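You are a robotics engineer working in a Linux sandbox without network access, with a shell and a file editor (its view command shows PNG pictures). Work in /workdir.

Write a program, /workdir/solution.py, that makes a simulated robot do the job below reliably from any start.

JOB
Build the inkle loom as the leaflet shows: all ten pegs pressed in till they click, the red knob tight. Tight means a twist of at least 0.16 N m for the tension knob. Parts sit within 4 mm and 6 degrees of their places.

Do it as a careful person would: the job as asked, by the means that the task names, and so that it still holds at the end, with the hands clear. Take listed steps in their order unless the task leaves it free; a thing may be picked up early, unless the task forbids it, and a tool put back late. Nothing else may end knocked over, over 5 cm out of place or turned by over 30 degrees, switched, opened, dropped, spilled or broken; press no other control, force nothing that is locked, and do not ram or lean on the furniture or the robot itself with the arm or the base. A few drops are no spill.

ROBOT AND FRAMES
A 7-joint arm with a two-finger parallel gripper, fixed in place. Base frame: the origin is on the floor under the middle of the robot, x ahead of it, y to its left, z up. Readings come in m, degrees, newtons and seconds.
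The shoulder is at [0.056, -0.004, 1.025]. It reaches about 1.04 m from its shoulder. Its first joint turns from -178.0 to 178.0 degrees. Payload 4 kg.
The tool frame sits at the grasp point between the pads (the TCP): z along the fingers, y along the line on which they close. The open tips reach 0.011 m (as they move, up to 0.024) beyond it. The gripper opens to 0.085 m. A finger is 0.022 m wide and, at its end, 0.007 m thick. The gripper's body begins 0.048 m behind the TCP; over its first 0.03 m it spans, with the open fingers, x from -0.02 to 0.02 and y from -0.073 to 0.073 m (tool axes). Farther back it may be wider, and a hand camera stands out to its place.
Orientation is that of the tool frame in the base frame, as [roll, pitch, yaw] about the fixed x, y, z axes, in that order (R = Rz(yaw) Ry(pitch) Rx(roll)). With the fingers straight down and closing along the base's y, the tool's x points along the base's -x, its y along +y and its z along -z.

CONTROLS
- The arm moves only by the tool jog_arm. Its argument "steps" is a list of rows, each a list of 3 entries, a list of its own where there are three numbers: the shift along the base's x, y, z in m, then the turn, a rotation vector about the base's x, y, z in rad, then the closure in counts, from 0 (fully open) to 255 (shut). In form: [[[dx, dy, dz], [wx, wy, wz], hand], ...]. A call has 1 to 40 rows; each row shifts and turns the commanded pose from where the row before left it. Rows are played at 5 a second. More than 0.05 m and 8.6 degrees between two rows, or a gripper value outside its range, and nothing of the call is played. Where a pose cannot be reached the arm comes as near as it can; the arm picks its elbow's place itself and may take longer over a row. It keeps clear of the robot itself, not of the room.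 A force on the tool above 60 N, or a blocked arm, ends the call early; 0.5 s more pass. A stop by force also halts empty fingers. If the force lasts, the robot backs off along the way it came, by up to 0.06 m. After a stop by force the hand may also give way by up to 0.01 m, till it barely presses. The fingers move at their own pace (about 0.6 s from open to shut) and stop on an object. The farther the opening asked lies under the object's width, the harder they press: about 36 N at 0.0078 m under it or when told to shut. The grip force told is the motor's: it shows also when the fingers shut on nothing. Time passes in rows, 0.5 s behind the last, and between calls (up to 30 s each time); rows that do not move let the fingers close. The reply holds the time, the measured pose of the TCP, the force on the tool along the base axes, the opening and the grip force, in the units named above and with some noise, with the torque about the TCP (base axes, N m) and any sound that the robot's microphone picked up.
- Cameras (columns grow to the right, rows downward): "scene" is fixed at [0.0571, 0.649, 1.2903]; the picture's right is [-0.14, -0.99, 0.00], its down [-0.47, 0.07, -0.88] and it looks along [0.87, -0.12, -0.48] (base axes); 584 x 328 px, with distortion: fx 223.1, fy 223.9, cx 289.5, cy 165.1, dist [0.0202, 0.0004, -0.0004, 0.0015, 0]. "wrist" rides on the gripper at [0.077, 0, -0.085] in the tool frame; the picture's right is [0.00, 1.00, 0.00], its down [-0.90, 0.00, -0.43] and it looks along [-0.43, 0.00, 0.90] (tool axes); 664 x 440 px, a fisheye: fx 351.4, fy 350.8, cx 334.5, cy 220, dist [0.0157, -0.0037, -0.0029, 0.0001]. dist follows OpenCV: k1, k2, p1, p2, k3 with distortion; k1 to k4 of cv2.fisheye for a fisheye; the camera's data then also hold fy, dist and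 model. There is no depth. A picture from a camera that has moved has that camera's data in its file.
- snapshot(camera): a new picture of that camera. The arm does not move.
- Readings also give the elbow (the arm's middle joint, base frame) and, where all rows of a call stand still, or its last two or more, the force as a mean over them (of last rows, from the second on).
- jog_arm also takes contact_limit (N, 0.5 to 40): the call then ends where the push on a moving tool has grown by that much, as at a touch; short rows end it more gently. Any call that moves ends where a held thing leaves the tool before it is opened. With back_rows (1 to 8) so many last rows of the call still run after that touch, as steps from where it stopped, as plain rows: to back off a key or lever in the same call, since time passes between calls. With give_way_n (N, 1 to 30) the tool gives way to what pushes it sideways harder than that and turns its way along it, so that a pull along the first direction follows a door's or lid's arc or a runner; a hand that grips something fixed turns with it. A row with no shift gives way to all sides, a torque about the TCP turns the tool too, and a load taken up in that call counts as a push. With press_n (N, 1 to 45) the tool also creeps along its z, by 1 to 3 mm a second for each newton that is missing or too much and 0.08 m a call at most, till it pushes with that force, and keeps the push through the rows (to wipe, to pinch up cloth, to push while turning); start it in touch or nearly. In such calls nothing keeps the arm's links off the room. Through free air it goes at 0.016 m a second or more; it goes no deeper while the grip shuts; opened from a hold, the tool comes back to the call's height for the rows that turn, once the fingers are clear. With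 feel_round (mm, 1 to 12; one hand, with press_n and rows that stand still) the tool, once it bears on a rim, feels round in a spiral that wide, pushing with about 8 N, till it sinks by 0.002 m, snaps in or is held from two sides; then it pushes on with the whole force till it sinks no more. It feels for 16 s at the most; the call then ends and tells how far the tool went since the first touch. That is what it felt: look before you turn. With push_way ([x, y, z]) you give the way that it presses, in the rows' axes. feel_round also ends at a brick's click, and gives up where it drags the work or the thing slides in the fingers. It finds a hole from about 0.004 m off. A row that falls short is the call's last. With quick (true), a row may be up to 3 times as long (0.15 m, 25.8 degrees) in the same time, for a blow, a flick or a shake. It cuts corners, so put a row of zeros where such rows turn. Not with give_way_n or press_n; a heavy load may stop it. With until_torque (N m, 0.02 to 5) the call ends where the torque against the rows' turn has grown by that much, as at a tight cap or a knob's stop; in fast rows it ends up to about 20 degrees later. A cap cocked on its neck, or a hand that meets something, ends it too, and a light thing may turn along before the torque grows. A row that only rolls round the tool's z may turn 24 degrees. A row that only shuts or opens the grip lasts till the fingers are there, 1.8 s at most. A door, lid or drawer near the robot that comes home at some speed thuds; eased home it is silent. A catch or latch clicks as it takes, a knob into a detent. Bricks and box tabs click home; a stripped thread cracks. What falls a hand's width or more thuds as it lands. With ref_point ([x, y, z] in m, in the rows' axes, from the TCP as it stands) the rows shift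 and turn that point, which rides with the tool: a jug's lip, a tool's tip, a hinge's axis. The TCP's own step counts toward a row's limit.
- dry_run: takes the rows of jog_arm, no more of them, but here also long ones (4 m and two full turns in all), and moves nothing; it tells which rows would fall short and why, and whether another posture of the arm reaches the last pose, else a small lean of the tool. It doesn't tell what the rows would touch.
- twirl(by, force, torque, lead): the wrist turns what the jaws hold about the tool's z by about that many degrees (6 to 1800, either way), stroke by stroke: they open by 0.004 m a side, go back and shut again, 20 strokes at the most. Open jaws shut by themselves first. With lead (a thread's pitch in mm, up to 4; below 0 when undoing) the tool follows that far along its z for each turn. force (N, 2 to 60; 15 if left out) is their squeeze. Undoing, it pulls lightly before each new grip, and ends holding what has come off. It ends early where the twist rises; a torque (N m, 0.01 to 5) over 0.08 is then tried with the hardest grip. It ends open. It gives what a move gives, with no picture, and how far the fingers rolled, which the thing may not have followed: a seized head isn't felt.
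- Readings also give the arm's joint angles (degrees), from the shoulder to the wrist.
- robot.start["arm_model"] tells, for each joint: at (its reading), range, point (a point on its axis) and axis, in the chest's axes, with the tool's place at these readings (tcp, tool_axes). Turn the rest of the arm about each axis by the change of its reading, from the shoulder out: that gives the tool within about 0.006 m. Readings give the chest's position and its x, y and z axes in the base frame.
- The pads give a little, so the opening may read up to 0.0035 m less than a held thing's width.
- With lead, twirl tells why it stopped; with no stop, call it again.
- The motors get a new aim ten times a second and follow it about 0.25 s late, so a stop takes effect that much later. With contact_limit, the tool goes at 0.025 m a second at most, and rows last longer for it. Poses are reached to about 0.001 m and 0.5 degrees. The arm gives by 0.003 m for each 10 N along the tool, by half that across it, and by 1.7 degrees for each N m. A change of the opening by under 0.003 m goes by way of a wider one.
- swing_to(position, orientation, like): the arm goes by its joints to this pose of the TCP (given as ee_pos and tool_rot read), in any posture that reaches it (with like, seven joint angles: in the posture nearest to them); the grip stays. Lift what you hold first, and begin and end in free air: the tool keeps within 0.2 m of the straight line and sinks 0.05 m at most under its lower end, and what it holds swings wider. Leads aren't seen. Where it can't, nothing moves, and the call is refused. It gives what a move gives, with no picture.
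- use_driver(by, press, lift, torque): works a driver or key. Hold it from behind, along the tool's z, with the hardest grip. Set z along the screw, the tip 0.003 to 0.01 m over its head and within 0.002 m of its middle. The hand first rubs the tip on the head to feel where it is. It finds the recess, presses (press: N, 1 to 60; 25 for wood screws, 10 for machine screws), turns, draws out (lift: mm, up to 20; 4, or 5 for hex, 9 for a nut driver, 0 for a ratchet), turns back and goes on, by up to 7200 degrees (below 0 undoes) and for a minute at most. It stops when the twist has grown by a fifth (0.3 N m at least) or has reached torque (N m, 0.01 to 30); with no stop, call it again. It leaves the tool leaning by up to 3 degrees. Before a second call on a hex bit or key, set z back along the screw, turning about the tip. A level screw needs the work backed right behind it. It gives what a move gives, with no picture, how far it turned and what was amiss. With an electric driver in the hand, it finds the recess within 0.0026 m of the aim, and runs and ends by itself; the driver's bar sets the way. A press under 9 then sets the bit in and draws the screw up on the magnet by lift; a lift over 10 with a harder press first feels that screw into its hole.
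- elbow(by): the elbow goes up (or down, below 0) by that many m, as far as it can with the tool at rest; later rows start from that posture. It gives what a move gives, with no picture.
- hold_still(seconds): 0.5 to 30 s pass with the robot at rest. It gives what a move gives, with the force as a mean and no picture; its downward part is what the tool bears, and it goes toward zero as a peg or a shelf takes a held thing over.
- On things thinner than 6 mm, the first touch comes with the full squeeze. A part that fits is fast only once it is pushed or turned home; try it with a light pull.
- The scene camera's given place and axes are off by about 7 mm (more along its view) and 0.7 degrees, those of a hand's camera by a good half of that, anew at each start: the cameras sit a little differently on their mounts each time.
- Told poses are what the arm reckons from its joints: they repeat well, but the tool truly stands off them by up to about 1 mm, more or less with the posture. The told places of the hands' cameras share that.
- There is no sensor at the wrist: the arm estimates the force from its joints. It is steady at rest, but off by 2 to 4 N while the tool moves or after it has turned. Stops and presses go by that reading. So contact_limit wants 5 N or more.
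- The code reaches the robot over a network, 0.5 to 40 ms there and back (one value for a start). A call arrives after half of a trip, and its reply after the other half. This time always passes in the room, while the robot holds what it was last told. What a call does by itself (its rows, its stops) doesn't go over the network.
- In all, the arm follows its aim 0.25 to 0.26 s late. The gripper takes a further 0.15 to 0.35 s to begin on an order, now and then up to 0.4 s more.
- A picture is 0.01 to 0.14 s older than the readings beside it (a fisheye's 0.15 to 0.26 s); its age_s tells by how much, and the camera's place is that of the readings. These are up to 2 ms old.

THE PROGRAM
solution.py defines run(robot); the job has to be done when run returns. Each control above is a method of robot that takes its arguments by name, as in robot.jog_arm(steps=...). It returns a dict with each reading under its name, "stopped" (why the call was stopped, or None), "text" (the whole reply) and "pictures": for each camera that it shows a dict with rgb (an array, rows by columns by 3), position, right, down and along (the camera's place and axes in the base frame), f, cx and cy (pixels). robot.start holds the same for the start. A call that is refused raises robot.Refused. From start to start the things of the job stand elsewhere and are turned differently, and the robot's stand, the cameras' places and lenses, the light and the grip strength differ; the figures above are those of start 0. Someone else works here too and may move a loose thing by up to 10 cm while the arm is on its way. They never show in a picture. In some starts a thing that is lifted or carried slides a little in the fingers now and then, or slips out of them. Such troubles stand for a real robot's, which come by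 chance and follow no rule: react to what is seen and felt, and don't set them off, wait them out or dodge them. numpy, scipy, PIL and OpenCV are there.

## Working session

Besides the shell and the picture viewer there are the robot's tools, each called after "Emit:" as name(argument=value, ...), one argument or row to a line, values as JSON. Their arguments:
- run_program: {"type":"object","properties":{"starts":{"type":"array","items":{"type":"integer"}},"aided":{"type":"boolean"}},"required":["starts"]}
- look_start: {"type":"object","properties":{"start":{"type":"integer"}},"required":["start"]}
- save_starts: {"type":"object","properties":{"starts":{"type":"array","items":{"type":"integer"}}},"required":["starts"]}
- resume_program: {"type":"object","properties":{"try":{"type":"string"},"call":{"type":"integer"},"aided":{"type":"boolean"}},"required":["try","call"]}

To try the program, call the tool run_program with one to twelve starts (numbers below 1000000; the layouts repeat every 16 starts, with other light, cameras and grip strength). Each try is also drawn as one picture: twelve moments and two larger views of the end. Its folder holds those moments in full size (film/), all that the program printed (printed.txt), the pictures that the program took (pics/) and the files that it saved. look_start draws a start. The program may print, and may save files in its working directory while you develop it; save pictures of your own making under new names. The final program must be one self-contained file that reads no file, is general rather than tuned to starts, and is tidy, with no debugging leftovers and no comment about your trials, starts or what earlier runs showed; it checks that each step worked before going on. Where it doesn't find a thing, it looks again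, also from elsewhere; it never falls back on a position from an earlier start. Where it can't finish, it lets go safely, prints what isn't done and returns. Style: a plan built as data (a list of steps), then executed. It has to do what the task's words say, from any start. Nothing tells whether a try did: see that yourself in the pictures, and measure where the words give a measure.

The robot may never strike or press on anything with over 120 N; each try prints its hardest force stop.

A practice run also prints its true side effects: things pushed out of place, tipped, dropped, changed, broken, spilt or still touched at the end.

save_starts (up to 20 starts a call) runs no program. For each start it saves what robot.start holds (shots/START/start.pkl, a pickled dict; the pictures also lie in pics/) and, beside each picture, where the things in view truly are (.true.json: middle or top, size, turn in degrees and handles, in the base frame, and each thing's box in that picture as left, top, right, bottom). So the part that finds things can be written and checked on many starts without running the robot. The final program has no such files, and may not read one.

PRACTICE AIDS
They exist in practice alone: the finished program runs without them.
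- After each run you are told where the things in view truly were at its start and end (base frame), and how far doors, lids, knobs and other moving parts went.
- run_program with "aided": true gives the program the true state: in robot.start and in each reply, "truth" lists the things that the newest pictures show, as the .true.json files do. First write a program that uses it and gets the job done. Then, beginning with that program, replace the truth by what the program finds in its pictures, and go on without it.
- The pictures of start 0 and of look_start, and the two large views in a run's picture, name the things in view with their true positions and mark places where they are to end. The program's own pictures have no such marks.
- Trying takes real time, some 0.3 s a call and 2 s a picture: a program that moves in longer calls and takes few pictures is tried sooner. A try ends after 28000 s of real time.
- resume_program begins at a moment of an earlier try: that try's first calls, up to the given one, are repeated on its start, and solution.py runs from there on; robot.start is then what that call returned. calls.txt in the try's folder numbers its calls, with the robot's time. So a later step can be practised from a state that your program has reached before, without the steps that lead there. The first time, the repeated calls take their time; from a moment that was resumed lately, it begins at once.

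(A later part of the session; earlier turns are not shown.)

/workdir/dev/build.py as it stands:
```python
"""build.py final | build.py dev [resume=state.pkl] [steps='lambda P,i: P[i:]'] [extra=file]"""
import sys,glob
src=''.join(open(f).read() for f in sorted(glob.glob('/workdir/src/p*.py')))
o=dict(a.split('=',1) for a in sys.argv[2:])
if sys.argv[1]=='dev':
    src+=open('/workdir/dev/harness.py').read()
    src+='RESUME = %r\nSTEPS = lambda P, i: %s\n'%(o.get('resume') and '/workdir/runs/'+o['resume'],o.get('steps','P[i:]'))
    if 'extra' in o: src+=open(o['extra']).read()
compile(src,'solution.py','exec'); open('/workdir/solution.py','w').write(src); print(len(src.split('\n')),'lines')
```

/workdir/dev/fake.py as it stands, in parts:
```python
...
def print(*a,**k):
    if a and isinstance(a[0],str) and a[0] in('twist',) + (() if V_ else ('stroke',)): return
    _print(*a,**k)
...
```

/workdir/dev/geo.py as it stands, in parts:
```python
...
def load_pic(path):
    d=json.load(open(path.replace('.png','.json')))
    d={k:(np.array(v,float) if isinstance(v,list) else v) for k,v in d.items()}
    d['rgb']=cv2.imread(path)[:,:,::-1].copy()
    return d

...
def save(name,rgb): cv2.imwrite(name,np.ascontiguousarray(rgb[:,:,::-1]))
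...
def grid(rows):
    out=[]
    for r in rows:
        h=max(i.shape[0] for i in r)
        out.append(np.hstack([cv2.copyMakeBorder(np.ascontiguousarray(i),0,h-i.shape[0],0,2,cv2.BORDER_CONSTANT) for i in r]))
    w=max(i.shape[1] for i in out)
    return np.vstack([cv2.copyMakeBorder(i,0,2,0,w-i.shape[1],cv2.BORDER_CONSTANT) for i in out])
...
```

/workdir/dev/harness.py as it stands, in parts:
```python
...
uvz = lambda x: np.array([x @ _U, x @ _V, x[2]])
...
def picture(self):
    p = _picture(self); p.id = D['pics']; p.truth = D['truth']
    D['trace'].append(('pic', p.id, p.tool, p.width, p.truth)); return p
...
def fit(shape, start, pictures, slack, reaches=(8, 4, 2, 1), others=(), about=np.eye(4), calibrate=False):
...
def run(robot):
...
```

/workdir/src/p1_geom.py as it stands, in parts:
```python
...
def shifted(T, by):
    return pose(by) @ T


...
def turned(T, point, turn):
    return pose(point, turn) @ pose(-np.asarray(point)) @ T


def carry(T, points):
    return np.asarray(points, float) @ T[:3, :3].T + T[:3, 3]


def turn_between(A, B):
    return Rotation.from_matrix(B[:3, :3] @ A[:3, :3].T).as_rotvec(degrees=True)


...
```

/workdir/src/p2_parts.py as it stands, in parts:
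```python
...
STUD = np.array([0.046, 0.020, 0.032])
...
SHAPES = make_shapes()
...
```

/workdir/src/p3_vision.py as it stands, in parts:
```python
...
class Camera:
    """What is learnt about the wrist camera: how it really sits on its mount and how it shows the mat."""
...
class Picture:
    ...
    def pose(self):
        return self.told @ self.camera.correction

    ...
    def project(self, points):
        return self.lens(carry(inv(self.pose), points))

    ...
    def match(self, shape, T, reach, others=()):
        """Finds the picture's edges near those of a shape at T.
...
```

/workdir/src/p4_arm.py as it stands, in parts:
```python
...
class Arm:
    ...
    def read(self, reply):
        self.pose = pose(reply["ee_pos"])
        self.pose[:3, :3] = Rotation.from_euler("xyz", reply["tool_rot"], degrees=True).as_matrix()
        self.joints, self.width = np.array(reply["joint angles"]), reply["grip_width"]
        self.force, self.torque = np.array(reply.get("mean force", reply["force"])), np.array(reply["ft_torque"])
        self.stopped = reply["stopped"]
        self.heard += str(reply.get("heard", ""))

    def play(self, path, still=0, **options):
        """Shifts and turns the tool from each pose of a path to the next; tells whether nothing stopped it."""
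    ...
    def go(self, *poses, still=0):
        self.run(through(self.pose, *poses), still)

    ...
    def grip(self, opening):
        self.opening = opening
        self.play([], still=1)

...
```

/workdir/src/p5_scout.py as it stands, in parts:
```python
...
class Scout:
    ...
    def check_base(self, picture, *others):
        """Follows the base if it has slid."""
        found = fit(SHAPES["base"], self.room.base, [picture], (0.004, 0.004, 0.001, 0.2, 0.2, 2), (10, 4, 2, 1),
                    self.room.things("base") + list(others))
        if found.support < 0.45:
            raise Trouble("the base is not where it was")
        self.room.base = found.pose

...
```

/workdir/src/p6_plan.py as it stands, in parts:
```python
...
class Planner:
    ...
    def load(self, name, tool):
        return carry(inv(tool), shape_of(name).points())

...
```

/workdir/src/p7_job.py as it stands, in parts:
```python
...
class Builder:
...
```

```bash
cd /workdir; sed -n '/STEP 3/,$p' runs/017_start13/log.txt | grep -v "grip<\|tighten<screw_knob n[12] \|open Tz\|check_base" | cut -c1-215 | (head -60; echo ...; tail -42)
```

```text
STEP 3 screw the knob on tight call 77 t 99.5 cpu 3
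    c78 t101.6  try_route<travel n6  [421.2 536.6 854.8] F [-2.  1. -1.] w84.8 q [ 16  41  -2  93  47  31 -47]   
    c81 t103.9  try_route<travel n5  [466.8 499.1 855.3] F [-1.7  1.6  0.3] w84.8 q [-33  50 -43  92  26  26 -12]   
  recognise#32 knob [6, 7] 1 of 1 cpu 0.7
       [ 165.9 -100.9  -24.2] sup 0.78 err [-1.  -0.8 -0.1] yaw -0.0/28 tilt 2.3/0
  pick knob tilt 20 w 0.031 cost 40
    c84 t106.8  try_route<travel n3  [444.  524.7 844.7] F [-1.7  0.3  0.4] w50.8 q [ -7  45 -23  85  32  38 -30]   
  fit#34 confirm knob [6, 7, 8] sup 0.82 n309 moved [ 0. -0.  0.] [ 0.   0.4 -0. ] err [-1.  -0.8 -0. ] yaw -0.0/28 tilt 2.6/0
  fit#35 confirm knob [8] sup 0.85 n88 moved [ 0. -0.  0.] [ 0.  0. -0.] err [-1.  -0.8 -0. ] yaw -0.0/28 tilt 2.6/0
    c87 t108.5  pick<pick n2  [455.  534.1 800. ] F [-0.9 -0.4 -0.8] w50.8 q [ -5  50 -20  83  33  35 -31]   
    c88 t110.2  feel<pick n6 {'contact_limit': 6} [460.8 539.1 779.2] F [-1.7 -1.4  0.9] w50.8 q [ -5  53 -20  82  35  34 -32]   
    c90 t113.0  pick<pick n2  [460.6 538.  838.8] F [-1.5  0.2 -0.6] w32.0 q [ -7  48 -24  80  32  41 -28]   
    c91 t115.1  try_route<travel n7  [342.1 658.2 862.5] F [-0.8  1.8 -0.2] w32.0 q [  6  50 -27  72  33  44 -27]   
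  fit#37 check_hold knob [9] sup 0.47 n89 moved [0.1 0.1 0.4] [ 0.  -0.2 -0. ] err [-0.4 -1.2 -0.2] yaw 14.7/42 tilt 0.3/2
    c94 t116.6  settle<lower n1  [340.7 658.2 847.7] F [-0.8  0.9  0.6] w32.0 q [  7  51 -26  74  34  42 -27]   
    c95 t117.3  settle<lower n1  [341.8 658.  847.2] F [-1.3  0.4  0.7] w32.0 q [  6  51 -27  73  34  42 -27]   
    c96 t118.0  settle<lower n1  [342.5 658.9 846.9] F [-2.4  2.3  0. ] w32.0 q [  6  52 -27  73  34  43 -27]   
    c97 t119.4  feel<lower n2 {'contact_limit': 6} [341.7 658.3 844.2] F [ 1.1 -0.4  1.6] w32.0 q [  6  51 -26  74  34  42 -27]  stopped in row 2: the force on the tool changed by as much as was asked; the commanded
    truth [('block', [346.5, 635.0, 796.0], -45.0, 0), ('asher', [345.1, 666.1, 808.0], -32.0, 0), (' knob', [345.1, 664.7, 825.0], 41.0, 0)]
MARK call 99
    c100 t123.7  tighten<screw_knob n11 {'until_torque': 0.25} [339.1 667.7 844.1] F [-0.3 -1.8 -0.7] w32.0 q [  29   69    3   29   17   86 -102]   
    end Tz 0.070 Ttool 0.028 T [ 21.9 -17.7   7. ] F [-0.3 -1.8 -0.7]
    rest Tz 0.050 Ttool 0.043 T [ 17.7 -23.3   5. ] F [-0.6 -2.2 -0.9]
stroke 0 fast 0 12 turned 88 total 88 False
    c103 t128.0  tighten<screw_knob n7 {'quick': True} [343.9 656.8 845.2] F [-0.8 -1.7 -1.4] w50.8 q [-11  65 -63  71  61  56 -13]   
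    truth [('block', [346.5, 635.0, 796.0], -45.0, 0), ('asher', [345.1, 664.7, 808.0], -32.0, 0), (' knob', [345.1, 664.7, 825.0], -47.0, 0)]
    shut Tz 0.010 Ttool -0.017 T [-2.1 -2.1  1. ] F [-1.2 -1.9 -0.4]
    c108 t133.1  tighten<screw_knob n7 {'until_torque': 0.25, 'quick': True} [338.1 668.1 843.2] F [-3.  -3.1 -1.2] w32.0 q [ 31  69  15  28   5  86 -99]   
    end Tz -0.030 Ttool 0.088 T [28.3 14.1 -3. ] F [-3.  -3.1 -1.2]
    rest Tz -0.100 Ttool 0.153 T [ 26.9  12.7 -10. ] F [-3.  -3.4 -0.7]
stroke 1 fast 1 15 turned 112 total 201 False
    c111 t138.3  tighten<screw_knob n7 {'quick': True} [346.9 655.1 843.1] F [ 1.4  1.3 -0.4] w50.8 q [ -7  59 -50  71  47  49  -6]   
    truth [('block', [347.2, 634.3, 796.0], -45.0, 0), ('asher', [345.1, 664.7, 808.0], -32.0, 0), (' knob', [345.8, 664.0, 824.0], -160.0, 0)]
    shut Tz 0.000 Ttool 0.069 T [ 5.7 19.8  0. ] F [ 0.1 -0.2  0.6]
    c116 t144.8  tighten<screw_knob n14 {'until_torque': 0.25} [339.1 666.8 842.9] F [-1.1  2.1 -1.1] w31.2 q [  25   69  -13   29   32   88 -106]   
    end Tz -0.100 Ttool 0.081 T [  6.4  20.5 -10. ] F [-1.1  2.1 -1.1]
    rest Tz -0.080 Ttool 0.061 T [-2.1  4.9 -8. ] F [-1.5  3.  -1.2]
stroke 2 fast 0 15 turned 112 total 312 False
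    c119 t149.2  tighten<screw_knob n7 {'quick': True} [344.9 657.2 843. ] F [ 0.   1.3 -0.6] w51.2 q [-12  69 -71  70  68  61 -15]   
    truth [('block', [346.5, 633.6, 796.0], -45.0, 0), ('asher', [345.8, 664.0, 808.0], -32.0, 0), (' knob', [345.8, 664.0, 824.0], 89.0, 0)]
    shut Tz 0.020 Ttool -0.060 T [ -0.7 -12.    2. ] F [-1.2  1.9 -0.3]
    c124 t154.7  tighten<screw_knob n7 {'until_torque': 0.25, 'quick': True} [340.  664.3 841.4] F [-0.5 -3.   0. ] w31.2 q [  28   68    1   30   18   86 -103]   
    end Tz -0.170 Ttool 0.222 T [ 15.6  -9.9 -17. ] F [-0.5 -3.   0. ]
    rest Tz -0.210 Ttool 0.242 T [ 12.7  -4.2 -21. ] F [-0.2 -3.1 -0.3]
stroke 3 fast 1 15 turned 112 total 425 False
    c127 t159.0  tighten<screw_knob n7 {'quick': True} [344.5 655.5 841.6] F [ 0.4 -1.   0.7] w51.2 q [-11  65 -63  71  61  56 -12]   
    truth [('block', [347.2, 631.4, 796.0], -46.0, 0), ('asher', [346.5, 661.9, 808.0], -33.0, 0), (' knob', [345.8, 661.1, 823.0], -24.0, 0)]
    shut Tz 0.060 Ttool -0.026 T [32.5  5.7  6. ] F [-0.2 -0.4 -1.3]
    c132 t165.8  tighten<screw_knob n15 {'until_torque': 0.25} [340.3 664.8 841.3] F [-2.3  1.1  3. ] w32.0 q [  24   75  -31   19   48   97 -114]   
    end Tz -0.090 Ttool 0.124 T [30.4 21.9 -9. ] F [-2.3  1.1  3. ]
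    rest Tz -0.100 Ttool 0.133 T [ 32.5  25.5 -10. ] F [-2.   0.4  2.8]
stroke 4 fast 0 16 turned 120 total 545 False
    c135 t170.5  tighten<screw_knob n7 {'quick': True} [345.1 654.6 841.8] F [0.4 0.3 3.3] w50.8 q [-11  66 -65  72  67  58 -25]   
    truth [('block', [347.2, 631.4, 796.0], -46.0, 0), ('asher', [346.5, 661.9, 808.0], -33.0, 0), (' knob', [346.5, 660.4, 823.0], -145.0, 0)]
    shut Tz -0.040 Ttool 0.004 T [-7.1 -8.5 -4. ] F [-0.4  0.1  1.8]
    c140 t175.6  tighten<screw_knob n6 {'until_torque': 0.25, 'quick': True} [339.3 663.2 841.9] F [0.2 1.8 1.6] w32.0 q [ 28  65  -1  38  21  79 -98]   
    end Tz -0.190 Ttool 0.094 T [-15.6  31.1 -19. ] F [0.2 1.8 1.6]
    rest Tz -0.130 Ttool 0.044 T [-19.1  16.3 -13. ] F [-0.7  2.5  2. ]
stroke 5 fast 1 14 turned 96 total 640 False
    c143 t180.2  tighten<screw_knob n7 {'quick': True} [346.7 652.4 841.2] F [-0.2  0.1  0.8] w50.8 q [-13  67 -66  70  60  58  -2]   
...
    c239 t310.4  tighten<screw_knob n7 {'quick': True} [354.3 652.7 836.5] F [ 1.3  0.1 -0.7] w51.2 q [ -3  72 -50  36  26  81  83]   
    truth [('block', [349.3, 627.9, 796.0], -47.0, 0), ('asher', [348.6, 658.3, 808.0], -34.0, 0), (' knob', [348.6, 658.3, 819.0], 39.0, 0)]
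    shut Tz -0.040 Ttool 0.112 T [-21.9   4.9  -4. ] F [1.6 1.5 0.4]
    c244 t315.9  tighten<screw_knob n15 {'until_torque': 0.25} [346.5 649.1 836.6] F [ 0.8  1.  -1. ] w32.0 q [  5  50 -22  76  20  37  -1]  stopped in row 10: the torque grew by the amount asked; the commanded pose
    end Tz 0.150 Ttool -0.332 T [-21.9 -50.2  15. ] F [ 0.8  1.  -1. ]
    rest Tz 0.120 Ttool -0.177 T [-10.6 -16.3  12. ] F [ 1.5  1.1 -0.7]
stroke 18 fast False 16 turned 75 total 1875 True
    c247 t320.1  tighten<screw_knob n5 {'quick': True} [356.5 652.2 836.8] F [ 0.3  0.3 -1. ] w51.6 q [ -2  75 -58  31  34  86  87]   
    truth [('block', [349.3, 627.9, 796.0], -47.0, 0), ('asher', [348.6, 658.3, 808.0], -34.0, 0), (' knob', [349.3, 657.6, 818.0], -36.0, 0)]
    shut Tz 0.120 Ttool -0.098 T [ 1.4 12.7 12. ] F [1.7 0.9 0.2]
    c252 t326.7  tighten<screw_knob n15 {'until_torque': 0.25} [343.1 652.8 836.5] F [-3.1  2.1 -0.9] w31.6 q [ 20  50  -8  73  26  42 -52]   
    end Tz 0.220 Ttool -0.272 T [ -5.7 -24.   22. ] F [-3.1  2.1 -0.9]
    rest Tz 0.200 Ttool -0.265 T [ -5.7 -29.7  20. ] F [-3.3  1.9 -1. ]
stroke 19 fast False 16 turned 120 total 1995 False
    c255 t332.0  tighten<screw_knob n7 {'quick': True} [355.6 651.3 836.3] F [-0.8  0.4  0.2] w51.6 q [ -7  78 -74  39  50  83  72]   
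    truth [('block', [349.3, 627.9, 796.0], -47.0, 0), ('asher', [348.6, 658.3, 808.0], -34.0, 0), (' knob', [349.3, 657.6, 818.0], -156.0, 0)]
    shut Tz -0.050 Ttool 0.115 T [-13.4  14.8  -5. ] F [ 0.8  2.3 -1.2]
    c260 t338.7  tighten<screw_knob n15 {'until_torque': 0.25} [346.2 650.  835.4] F [-0.6 -0.3 -1.2] w30.8 q [ -5  57 -47  76  54  46 -32]  stopped in row 11: the torque grew by the amount asked; the commanded pose
    end Tz 0.250 Ttool -0.195 T [18.4  4.2 25. ] F [-0.6 -0.3 -1.2]
    rest Tz 0.220 Ttool -0.212 T [ 5.7 -4.2 22. ] F [-0.7 -0.  -0.6]
stroke 20 fast False 16 turned 79 total 2074 True
    c263 t343.1  tighten<screw_knob n5 {'quick': True} [354.8 652.  835.1] F [-2.1 -0.7  0.4] w50.8 q [ -7  78 -74  39  49  84  73]   
    truth [('block', [349.3, 627.9, 796.0], -47.0, 0), ('asher', [348.6, 658.3, 808.0], -34.0, 0), (' knob', [349.3, 657.6, 818.0], 126.0, 0)]
    shut Tz -0.040 Ttool -0.081 T [ 21.2 -28.3  -4. ] F [-0.9 -2.9  1.2]
    c268 t349.8  tighten<screw_knob n15 {'until_torque': 0.25} [342.3 653.9 835.4] F [-2.8  2.6 -2.2] w31.6 q [ 10  56 -33  69  53  55 -74]   
    end Tz 0.120 Ttool -0.246 T [-25.5 -32.5  12. ] F [-2.8  2.6 -2.2]
    rest Tz 0.110 Ttool -0.252 T [-29.7 -33.9  11. ] F [-2.7  2.7 -2.3]
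stroke 21 fast False 16 turned 120 total 2194 False
    c271 t354.9  tighten<screw_knob n7 {'quick': True} [355.  651.6 835.3] F [ 0.4  0.4 -1.7] w51.6 q [-10  77 -75  45  52  79  62]   
    truth [('block', [349.3, 627.9, 796.0], -47.0, 0), ('asher', [348.6, 658.3, 808.0], -34.0, 0), (' knob', [349.3, 657.6, 817.0], 5.0, 0)]
    shut Tz -0.130 Ttool 0.159 T [-20.5  -7.8 -13. ] F [ 0.1  1.9 -0.1]
    c276 t360.0  tighten<screw_knob n15 {'until_torque': 0.25} [349.1 649.6 835.8] F [1.3 1.5 0. ] w32.0 q [-12  64 -60  72  55  52  -3]  stopped in row 8: the torque grew by the amount asked; the commanded pose is 
    end Tz 0.200 Ttool -0.179 T [-7.8  2.1 20. ] F [1.3 1.5 0. ]
    rest Tz 0.210 Ttool -0.237 T [ 19.8 -11.3  21. ] F [-0.2 -0.  -0.5]
stroke 22 fast False 16 turned 49 total 2243 True
    truth [('block', [349.3, 627.9, 796.0], -47.0, 0), ('asher', [348.6, 658.3, 808.0], -34.0, 0), (' knob', [349.3, 657.6, 817.0], -44.0, 0)]
MARK call 279
    c281 t363.9  release<screw_knob n2  [349.5 624.  900.7] F [ 0.   1.4 -2.4] w50.8 q [-16  58 -64  74  52  57  -1]   
  fit#87 check_seat knob [34] sup 0.90 n88 moved [-0.6 -0.1  0.6] [-0.  -0.1  0. ] err [-0.7 -1.  -0.9] yaw -47.3/-44 tilt 0.2/0
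The loom is built.
END t 364.6 calls 283 pics 34 cpu 7
MARK call 283
```

```bash
cd /workdir && cat > tmp/x_knob2.py <<'E'
def probe(self):
    arm=self.arm; stud=carry(self.room.base,STUD); T=arm.pose
    def step(a,tag,snap):
        nonlocal T
        B=turned(T,stud,Z*a); arm.play([T,B],still=2); T=B
        s=''
        if snap:
            p=arm.picture(); s=[(t['name'][-5:],t['yaw']) for t in p.truth if t['name'][:5] in('tensi','brass','loom ')]
        print('P',tag,'yaw %.1f'%np.degrees(np.arctan2(arm.pose[1,1],arm.pose[0,1])),'Tz %.2f Ttool %.2f'%(arm.torque[2],arm.torque@arm.pose[:3,2]),uvz(arm.force),arm.heard,s)
    for i in range(22): step(-3,'on',i%2)
    arm.grip(0.05)
    for i in range(8): step(8,'back',0)
    for i in range(16): step(-4,'free',0)
    for i in range(5):
        B=shifted(T,Z*0.008*(1 if i%2==0 else -1)+_U*0.004*(1 if i%2==0 else -1)); A=arm.pose.copy(); arm.play([T,B]); T=B; o=[(arm.pose[:3,3]-A[:3,3])*1000]
        for k in range(3): arm.play([],still=1); o.append((arm.pose[:3,3]-A[:3,3])*1000)
        print('P settle',[uvz(x) for x in o])
Builder.let_go=lambda self: None
E
python3 dev/build.py dev resume=017_start13/state_279.pkl steps='[Step("probe",probe)]' extra=tmp/x_knob2.py; sed -n '220,232p' runs/017_start13/calls.txt; wc -l runs/017_start13/calls.txt
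```

```text
1470 lines
220 282.3 s jog_arm
221 283.2 s jog_arm
222 284.3 s jog_arm
223 286.8 s jog_arm
224 287.5 s jog_arm
225 287.5 s snapshot
226 288.3 s jog_arm
227 290.0 s jog_arm
228 293.9 s jog_arm
229 294.9 s jog_arm
230 296.6 s jog_arm
231 299.8 s jog_arm
232 300.5 s jog_arm
283 runs/017_start13/calls.txt
```

Emit:
resume_program(
  try="017_start13",
  call=279,
  aided=true,
)

```text
start 13: the program ran to its end; ended at 437 s after 90 calls; force stops 0; side effects: none; picture: runs/018_start13/film.png
truly, at the start (base frame, m): short post middle [0.754, -0.009, 0.758], turned -45.0 degrees; tall post middle [0.899, -0.069, 0.758], turned -45.0 degrees; medium post middle [0.82, -0.046, 0.758], turned -45.0 degrees; tension block middle [0.418, 0.193, 0.762], turned 27.0 degrees; brass washer middle [0.569, 0.131, 0.76], turned -45.0 degrees; warp peg middle [0.294, 0.421, 0.763], turned -45.0 degrees; warp peg middle [0.323, 0.392, 0.763], turned -45.0 degrees; warp peg middle [0.353, 0.362, 0.763], turned -45.0 degrees; warp peg middle [0.383, 0.332, 0.763], turned -45.0 degrees; warp peg middle [0.412, 0.302, 0.763], turned -45.0 degrees; warp peg middle [0.386, 0.513, 0.763], turned -45.0 degrees; warp peg middle [0.415, 0.483, 0.763], turned -45.0 degrees; warp peg middle [0.445, 0.454, 0.763], turned -45.0 degrees; warp peg middle [0.475, 0.424, 0.763], turned -45.0 degrees; warp peg middle [0.504, 0.394, 0.763], turned -45.0 degrees; tension knob middle [0.714, 0.055, 0.759], turned 28.0 degrees
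truly, at the end (base frame, m): short post middle [0.755, -0.009, 0.758], turned -45.0 degrees; tall post middle [0.9, -0.069, 0.758], turned -45.0 degrees; medium post middle [0.82, -0.046, 0.758], turned -45.0 degrees; tension block middle [0.69, 0.196, 0.796], turned -48.0 degrees; warp peg middle [0.294, 0.421, 0.763], turned -45.0 degrees; warp peg middle [0.324, 0.391, 0.763], turned -45.0 degrees; warp peg middle [0.353, 0.362, 0.763], turned -45.0 degrees; warp peg middle [0.383, 0.332, 0.763], turned -45.0 degrees; warp peg middle [0.413, 0.302, 0.763], turned -45.0 degrees; warp peg middle [0.386, 0.513, 0.763], turned -45.0 degrees; warp peg middle [0.415, 0.483, 0.763], turned -45.0 degrees; warp peg middle [0.445, 0.454, 0.763], turned -45.0 degrees; warp peg middle [0.475, 0.424, 0.763], turned -45.0 degrees; warp peg middle [0.505, 0.394, 0.763], turned -45.0 degrees; tension knob middle [0.712, 0.216, 0.817], turned -90.0 degrees; loom base middle [0.667, 0.236, 0.784], turned -48.0 degrees
The loom is built.
END t 437.1 calls 369 pics 11 cpu 1
```

```bash
cd /workdir; grep "^P" runs/018_start13/log.txt | cut -c1-200
```

```text
P on yaw -48.1 Tz 0.22 Ttool -0.25 [-0.  -0.3 -1.7]  
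P on yaw -51.0 Tz 0.22 Ttool -0.34 [-1.7  0.3 -0.7]  [('block', -47.0), ('asher', -34.0), (' knob', -49.0)]
P on yaw -54.2 Tz 0.34 Ttool -0.37 [0.4 0.8 0.1]  
P on yaw -56.9 Tz 0.28 Ttool -0.18 [ 0.2  0.7 -0.4]  [('block', -47.0), ('asher', -34.0), (' knob', -55.0)]
P on yaw -60.0 Tz 0.15 Ttool -0.13 [ 0.6  0.2 -1.1]  
P on yaw -62.9 Tz 0.40 Ttool -0.29 [ 0.5 -0.1 -1.3]  [('block', -47.0), ('asher', -34.0), (' knob', -61.0)]
P on yaw -65.8 Tz 0.73 Ttool -0.73 [ 1.1 -0.1 -0.5]  
P on yaw -68.9 Tz 0.45 Ttool -0.46 [-0.6 -0.4  0.6]  [('block', -47.0), ('asher', -34.0), (' knob', -66.0)]
P on yaw -71.7 Tz 0.57 Ttool -0.52 [-1.7 -1.6 -1.3]  
P on yaw -74.6 Tz 0.52 Ttool -0.47 [-3.8  0.2 -1. ]  [('block', -47.0), ('asher', -34.0), (' knob', -69.0)]
P on yaw -77.9 Tz 0.49 Ttool -0.32 [-2.8  0.  -0.4]  
P on yaw -81.0 Tz 0.42 Ttool -0.37 [-3.3  0.4  0.1]  [('block', -47.0), ('asher', -34.0), (' knob', -69.0)]
P on yaw -83.6 Tz 0.55 Ttool -0.50 [-3.2 -0.1 -0.3]  
P on yaw -86.7 Tz 0.39 Ttool -0.48 [-3.6  0.2 -0.1]  [('block', -47.0), ('asher', -34.0), (' knob', -73.0)]
P on yaw -89.5 Tz 0.48 Ttool -0.48 [-1.4  0.4  0.3]  
P on yaw -92.5 Tz 0.64 Ttool -0.81 [-2.6 -0.2 -1.6]  [('block', -47.0), ('asher', -35.0), (' knob', -78.0)]
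P on yaw -95.5 Tz 0.84 Ttool -0.58 [ 1.2  0.3 -0.9]  
P on yaw -98.5 Tz 0.85 Ttool -0.85 [-1.6 -2.7 -0.8]  [('block', -48.0), ('asher', -35.0), (' knob', -83.0)]
P on yaw -101.4 Tz 0.76 Ttool -0.89 [-0.  -1.  -1.1]  
P on yaw -104.3 Tz 0.74 Ttool -0.72 [1.8 0.9 0.1]  [('block', -48.0), ('asher', -35.0), (' knob', -87.0)]
P on yaw -106.8 Tz 0.80 Ttool -0.79 [ 1.2 -0.4 -0.7]  
P on yaw -110.2 Tz 0.88 Ttool -0.96 [-0.   0.9 -0.1]  [('block', -48.0), ('asher', -35.0), (' knob', -90.0)]
P back yaw -103.3 Tz 0.36 Ttool -0.35 [ 1.2 -0.1 -1.2]  
P back yaw -95.2 Tz 0.24 Ttool -0.27 [ 0.  -0.5 -1.7]  
P back yaw -87.3 Tz 0.19 Ttool -0.17 [ 0.7 -0.2 -1.4]  
P back yaw -79.4 Tz 0.31 Ttool -0.30 [-0.2 -0.  -2.4]  
P back yaw -71.2 Tz 0.17 Ttool -0.25 [-0.6 -0.1 -0.7]  
P back yaw -63.3 Tz 0.35 Ttool -0.39 [ 0.4 -0.4 -1.1]  
P back yaw -55.3 Tz 0.23 Ttool -0.27 [-0.3 -1.3 -2.4]  
P back yaw -47.2 Tz 0.40 Ttool -0.40 [-0.1 -0.7 -0.1]  
P free yaw -51.3 Tz 0.34 Ttool -0.30 [ 0.7  1.  -1.1]  
P free yaw -55.0 Tz 0.29 Ttool -0.31 [ 0.5  1.7 -1.3]  
P free yaw -59.0 Tz 0.17 Ttool -0.22 [-0.   1.3 -0.7]  
P free yaw -63.0 Tz 0.11 Ttool -0.19 [-0.4  1.2 -1.5]  
P free yaw -67.2 Tz 0.17 Ttool -0.18 [-0.1 -0.1 -2.4]  
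P free yaw -71.1 Tz 0.34 Ttool -0.31 [ 0.5  0.  -1.3]  
P free yaw -75.0 Tz 0.33 Ttool -0.38 [ 0.1 -0.4 -1.1]  
P free yaw -79.1 Tz 0.24 Ttool -0.30 [-0.2  1.  -1.1]  
P free yaw -82.9 Tz 0.38 Ttool -0.31 [ 0.7  0.  -1.9]  
P free yaw -87.1 Tz 0.45 Ttool -0.43 [ 0.   0.5 -0.6]  
P free yaw -91.2 Tz 0.29 Ttool -0.34 [ 0.1  0.5 -1.9]  
P free yaw -95.1 Tz 0.34 Ttool -0.34 [ 0.8 -0.5 -2.2]  
P free yaw -99.0 Tz 0.36 Ttool -0.42 [ 0.4  0.3 -1.8]  
P free yaw -103.2 Tz 0.20 Ttool -0.28 [ 0.4  1.3 -1.3]  
P free yaw -107.1 Tz 0.26 Ttool -0.30 [ 1.   1.2 -1.2]  
P free yaw -110.9 Tz 0.39 Ttool -0.41 [ 0.1  0.1 -1. ]  
P settle [array([ 4. , -0.7,  8.4]), array([ 4.1, -0.7,  8. ]), array([ 4. , -0.6,  8.1]), array([ 4.1, -0.7,  8.2])]
P settle [array([-3.9,  0.2, -8.1]), array([-4.1,  0. , -8. ]), array([-4.1,  0. , -8.1]), array([-4.1,  0. , -8.1])]
P settle [array([3.9, 0.1, 7. ]), array([4.3, 0.1, 7.9]), array([4.3, 0.1, 7.9]), array([4.3, 0.1, 7.8])]
P settle [array([-4.3,  0.2, -7.7]), array([-4.3,  0.1, -7.6]), array([-4.3,  0.1, -7.6]), array([-4.3,  0.1, -7.6])]
P settle [array([ 3.7, -0.1,  7.5]), array([ 3.7, -0. ,  7.7]), array([ 3.7, -0. ,  7.7]), array([ 3.7, -0. ,  7.6])]
```

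```bash
cd /workdir; grep -E "rest Tz|open Tz" runs/017_start13/log.txt | awk '{if($1=="rest"){a=$3;b=$5}else{printf "%.2f/%.2f  ", a-$3, -(b-$5)}}'; echo
cat > tmp/x_knob2.py <<'E'
def probe(self):
    arm=self.arm
    for k in range(3):
        stud=carry(self.room.base,STUD); A=arm.pose
        arm.play([turned(A,stud,Z*-a) for a in range(0,73,8)],still=2,**({'until_torque':0.45} if k==0 else {})); t1=[arm.torque[2]]; st=arm.stopped
        for i in range(2): arm.play([],still=1); t1.append(arm.torque[2])
        a=turn_between(A,arm.pose)[2]
        arm.grip(0.05); t0=[arm.torque[2]]
        for i in range(2): arm.play([],still=1); t0.append(arm.torque[2])
        arm.play([turned(arm.pose,stud,Z*x) for x in np.linspace(0,-a,11)])
        p=arm.picture(); print('P',k,'turned',round(a),np.array(t1)*100,np.array(t0)*100,st,arm.heard,[(t['name'][-5:],t['yaw']) for t in p.truth if t['name'][:5] in('tensi','brass','loom ')])
        self.scout.check_base(p); stud=carry(self.room.base,STUD)
        arm.go(shifted(arm.pose,stud-(arm.pose@inv(self.hold.tool))[:3,3])); arm.grip(0)
Builder.let_go=lambda self: None
E
python3 dev/build.py dev resume=017_start13/state_279.pkl steps='[Step("probe",probe)]' extra=tmp/x_knob2.py
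```

```text
0.01/0.02  -0.12/-0.11  0.10/0.07  -0.16/-0.20  0.02/-0.10  -0.15/-0.07  -0.05/0.05  0.11/0.02  -0.08/-0.03  0.08/0.06  -0.01/0.06  0.01/-0.17  -0.02/0.00  0.01/-0.02  0.01/-0.01  0.03/0.08  0.04/0.11  -0.05/-0.02  -0.09/-0.13  0.05/-0.03  -0.03/-0.02  0.09/0.07  
1466 lines
```

Emit:
resume_program(
  try="017_start13",
  call=279,
  aided=true,
)

```text
start 13: the program ran to its end; ended at 399 s after 34 calls; force stops 0; side effects: loom knob is still touched; picture: runs/019_start13/film.png
truly, at the start (base frame, m): short post middle [0.754, -0.009, 0.758], turned -45.0 degrees; tall post middle [0.899, -0.069, 0.758], turned -45.0 degrees; medium post middle [0.82, -0.046, 0.758], turned -45.0 degrees; tension block middle [0.418, 0.193, 0.762], turned 27.0 degrees; brass washer middle [0.569, 0.131, 0.76], turned -45.0 degrees; warp peg middle [0.294, 0.421, 0.763], turned -45.0 degrees; warp peg middle [0.323, 0.392, 0.763], turned -45.0 degrees; warp peg middle [0.353, 0.362, 0.763], turned -45.0 degrees; warp peg middle [0.383, 0.332, 0.763], turned -45.0 degrees; warp peg middle [0.412, 0.302, 0.763], turned -45.0 degrees; warp peg middle [0.386, 0.513, 0.763], turned -45.0 degrees; warp peg middle [0.415, 0.483, 0.763], turned -45.0 degrees; warp peg middle [0.445, 0.454, 0.763], turned -45.0 degrees; warp peg middle [0.475, 0.424, 0.763], turned -45.0 degrees; warp peg middle [0.504, 0.394, 0.763], turned -45.0 degrees; tension knob middle [0.714, 0.055, 0.759], turned 28.0 degrees
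truly, at the end (base frame, m): short post middle [0.755, -0.009, 0.758], turned -45.0 degrees; tall post middle [0.9, -0.069, 0.758], turned -45.0 degrees; medium post middle [0.82, -0.046, 0.758], turned -45.0 degrees; tension block middle [0.691, 0.197, 0.796], turned -48.0 degrees; warp peg middle [0.294, 0.421, 0.763], turned -45.0 degrees; warp peg middle [0.323, 0.391, 0.763], turned -45.0 degrees; warp peg middle [0.353, 0.362, 0.763], turned -45.0 degrees; warp peg middle [0.383, 0.332, 0.763], turned -45.0 degrees; warp peg middle [0.413, 0.302, 0.763], turned -45.0 degrees; warp peg middle [0.386, 0.513, 0.763], turned -45.0 degrees; warp peg middle [0.415, 0.483, 0.763], turned -45.0 degrees; warp peg middle [0.445, 0.454, 0.763], turned -45.0 degrees; warp peg middle [0.475, 0.424, 0.763], turned -45.0 degrees; warp peg middle [0.504, 0.394, 0.763], turned -45.0 degrees; tension knob middle [0.712, 0.218, 0.817], turned -91.0 degrees; loom base middle [0.667, 0.238, 0.784], turned -48.0 degrees
The loom is built.
END t 398.7 calls 313 pics 3 cpu 1
```

```bash
cd /workdir; grep -E "^P|check_base|TROUBLE" $(ls -d runs/* | tail -1)/log.txt | cut -c1-260
```

```text
P 0 turned -42 [-35. -16. -21.] [ 1.  0. -1.] stopped in row 6: the torque grew by the amount asked; the commanded pose is now the measured one  [('block', -47.0), (' knob', -73.0), (' base', -47.0)]
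  fit#1 check_base base [1] sup 0.90 n499 moved [0.3 0.  0.4] [ 0.1 -0.   0. ] at [302.8 638.2 783.7] yaw -47.27
P 1 turned -71 [45. 37. 52.] [14. 13. 12.] None  [('block', -47.0), (' knob', -90.0), (' base', -48.0)]
  fit#3 check_base base [2] sup 0.91 n490 moved [0.3 0.4 0.1] [ 0.  -0.  -0.4] at [303.1 638.6 783.8] yaw -47.68
P 2 turned -72 [42. 41.  0.] [-8. -7. -4.] None  [('block', -48.0), (' knob', -91.0), (' base', -48.0)]
  fit#5 check_base base [3] sup 0.92 n490 moved [-0.4  0.1 -0.1] [ 0.  -0.  -0.2] at [302.8 638.7 783.7] yaw -47.89
```

```bash
cd /workdir && ls runs/017_start13/pics | head -8; cat > dev/replay.py <<'E'
"""exec me: replays fits of a dev run. R=Run('017_start13'); R.pic(id); R.refit(index); R.show(index)"""
import sys,glob,json,pickle,os
sys.path.insert(0,'/workdir/dev'); import geo
for f in sorted(glob.glob('/workdir/src/p*.py')): exec(compile(open(f).read(),f,'exec'))
np.set_printoptions(precision=2,suppress=True,linewidth=200)
U=np.array([1,-1,0])/2**.5; V=np.array([1,1,0])/2**.5
uvz=lambda x: np.array([x@U,x@V,x[2]])
def overlay(p,items,k=2,crop=None,reach=1,others=()):
    im=cv2.resize(p.rgb.clip(0,255).astype(np.uint8),None,fx=k,fy=k,interpolation=cv2.INTER_CUBIC)
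    e=cv2.resize(p.free,None,fx=k,fy=k,interpolation=cv2.INTER_NEAREST); im[cv2.Canny((e*255).astype(np.uint8),50,100)>0]=(0,120,255)
    allp=[np.zeros((0,2))]
    for shape,T in items:
        pts,n,px,w=p.match(shape,T,reach,others); pr=p.project(carry(T,pts)); allp.append(pr)
        for a,b,ww in zip(pr,px,w):
            ok=np.linalg.norm(a-b)<1.2 and ww>0.1
            cv2.circle(im,tuple(np.round(((a+0.5)*k-0.5)*8).astype(int)),8,(0,255,255) if ok else (255,0,255),-1,cv2.LINE_AA,3)
    if crop:
        P=np.vstack(allp); c=(P.min(0)+P.max(0))/2*k if len(P) else np.array([332,220])*k
        im=cv2.getRectSubPix(im,crop,tuple(map(float,c)))
    return im
class Run:
    def __init__(s,name):
        s.dir=sorted(glob.glob('/workdir/runs/'+name+'*'))[-1]; s.trace=pickle.load(open(s.dir+'/trace.pkl','rb')); s.cam=Camera(); s.cache={}
        s.meta={e[1]:e for e in s.trace if e[0]=='pic'}
        s.files=sorted(glob.glob(s.dir+'/pics/*_wrist.png')); s.files=s.files[len(s.files)-len(s.meta):]
    def pic(s,i):
        if i not in s.cache:
            e=s.meta[i]; s.cache[i]=Picture(geo.load_pic(s.files[i-1]),e[2],e[3],s.cam); s.cache[i].truth=e[4]
        return s.cache[i]
    def args(s,i):
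        _,who,kind,start,ids,slack,reaches,others,about,cal,corr,res,sup=s.trace[i]; s.cam.correction=corr.copy()
        return dict(shape=SHAPES[kind],start=start,pictures=[s.pic(j) for j in ids],slack=slack,reaches=reaches,others=[(SHAPES[k],T) for k,T in others],about=about,calibrate=cal)
    def refit(s,i,**kw): return fit(**{**s.args(i),**kw})
    def show(s,i,k=2,crop=(660,500),again=False,**kw):
        T=s.refit(i,**kw).pose if again else s.trace[i][-2]; a=s.args(i)
        return [overlay(p,[(a['shape'],T)],k,crop,1,a['others']) for p in a['pictures']]
E
cat > tmp/a.py <<'E'
exec(open('dev/replay.py').read())
R=Run('017'); print(len(R.files),len(R.meta),R.files[:2])
geo.save('tmp/m.png',geo.grid([R.show(37,4,(660,560))+R.show(34,5,(660,560))[1:]]))
E
python3 tmp/a.py
```

```text
064_wrist.json
064_wrist.png
068_wrist.json
068_wrist.png
072_wrist.json
072_wrist.png
075_wrist.json
075_wrist.png
34 34 ['/workdir/runs/017_start13/pics/068_wrist.png', '/workdir/runs/017_start13/pics/072_wrist.png']/workdir/src/p2_parts.py:93: RuntimeWarning: invalid value encountered in sqrt
  out = unit(to_eye) * lean + hand * np.cross(along, unit(to_eye)) * np.sqrt(1 - lean ** 2)
```

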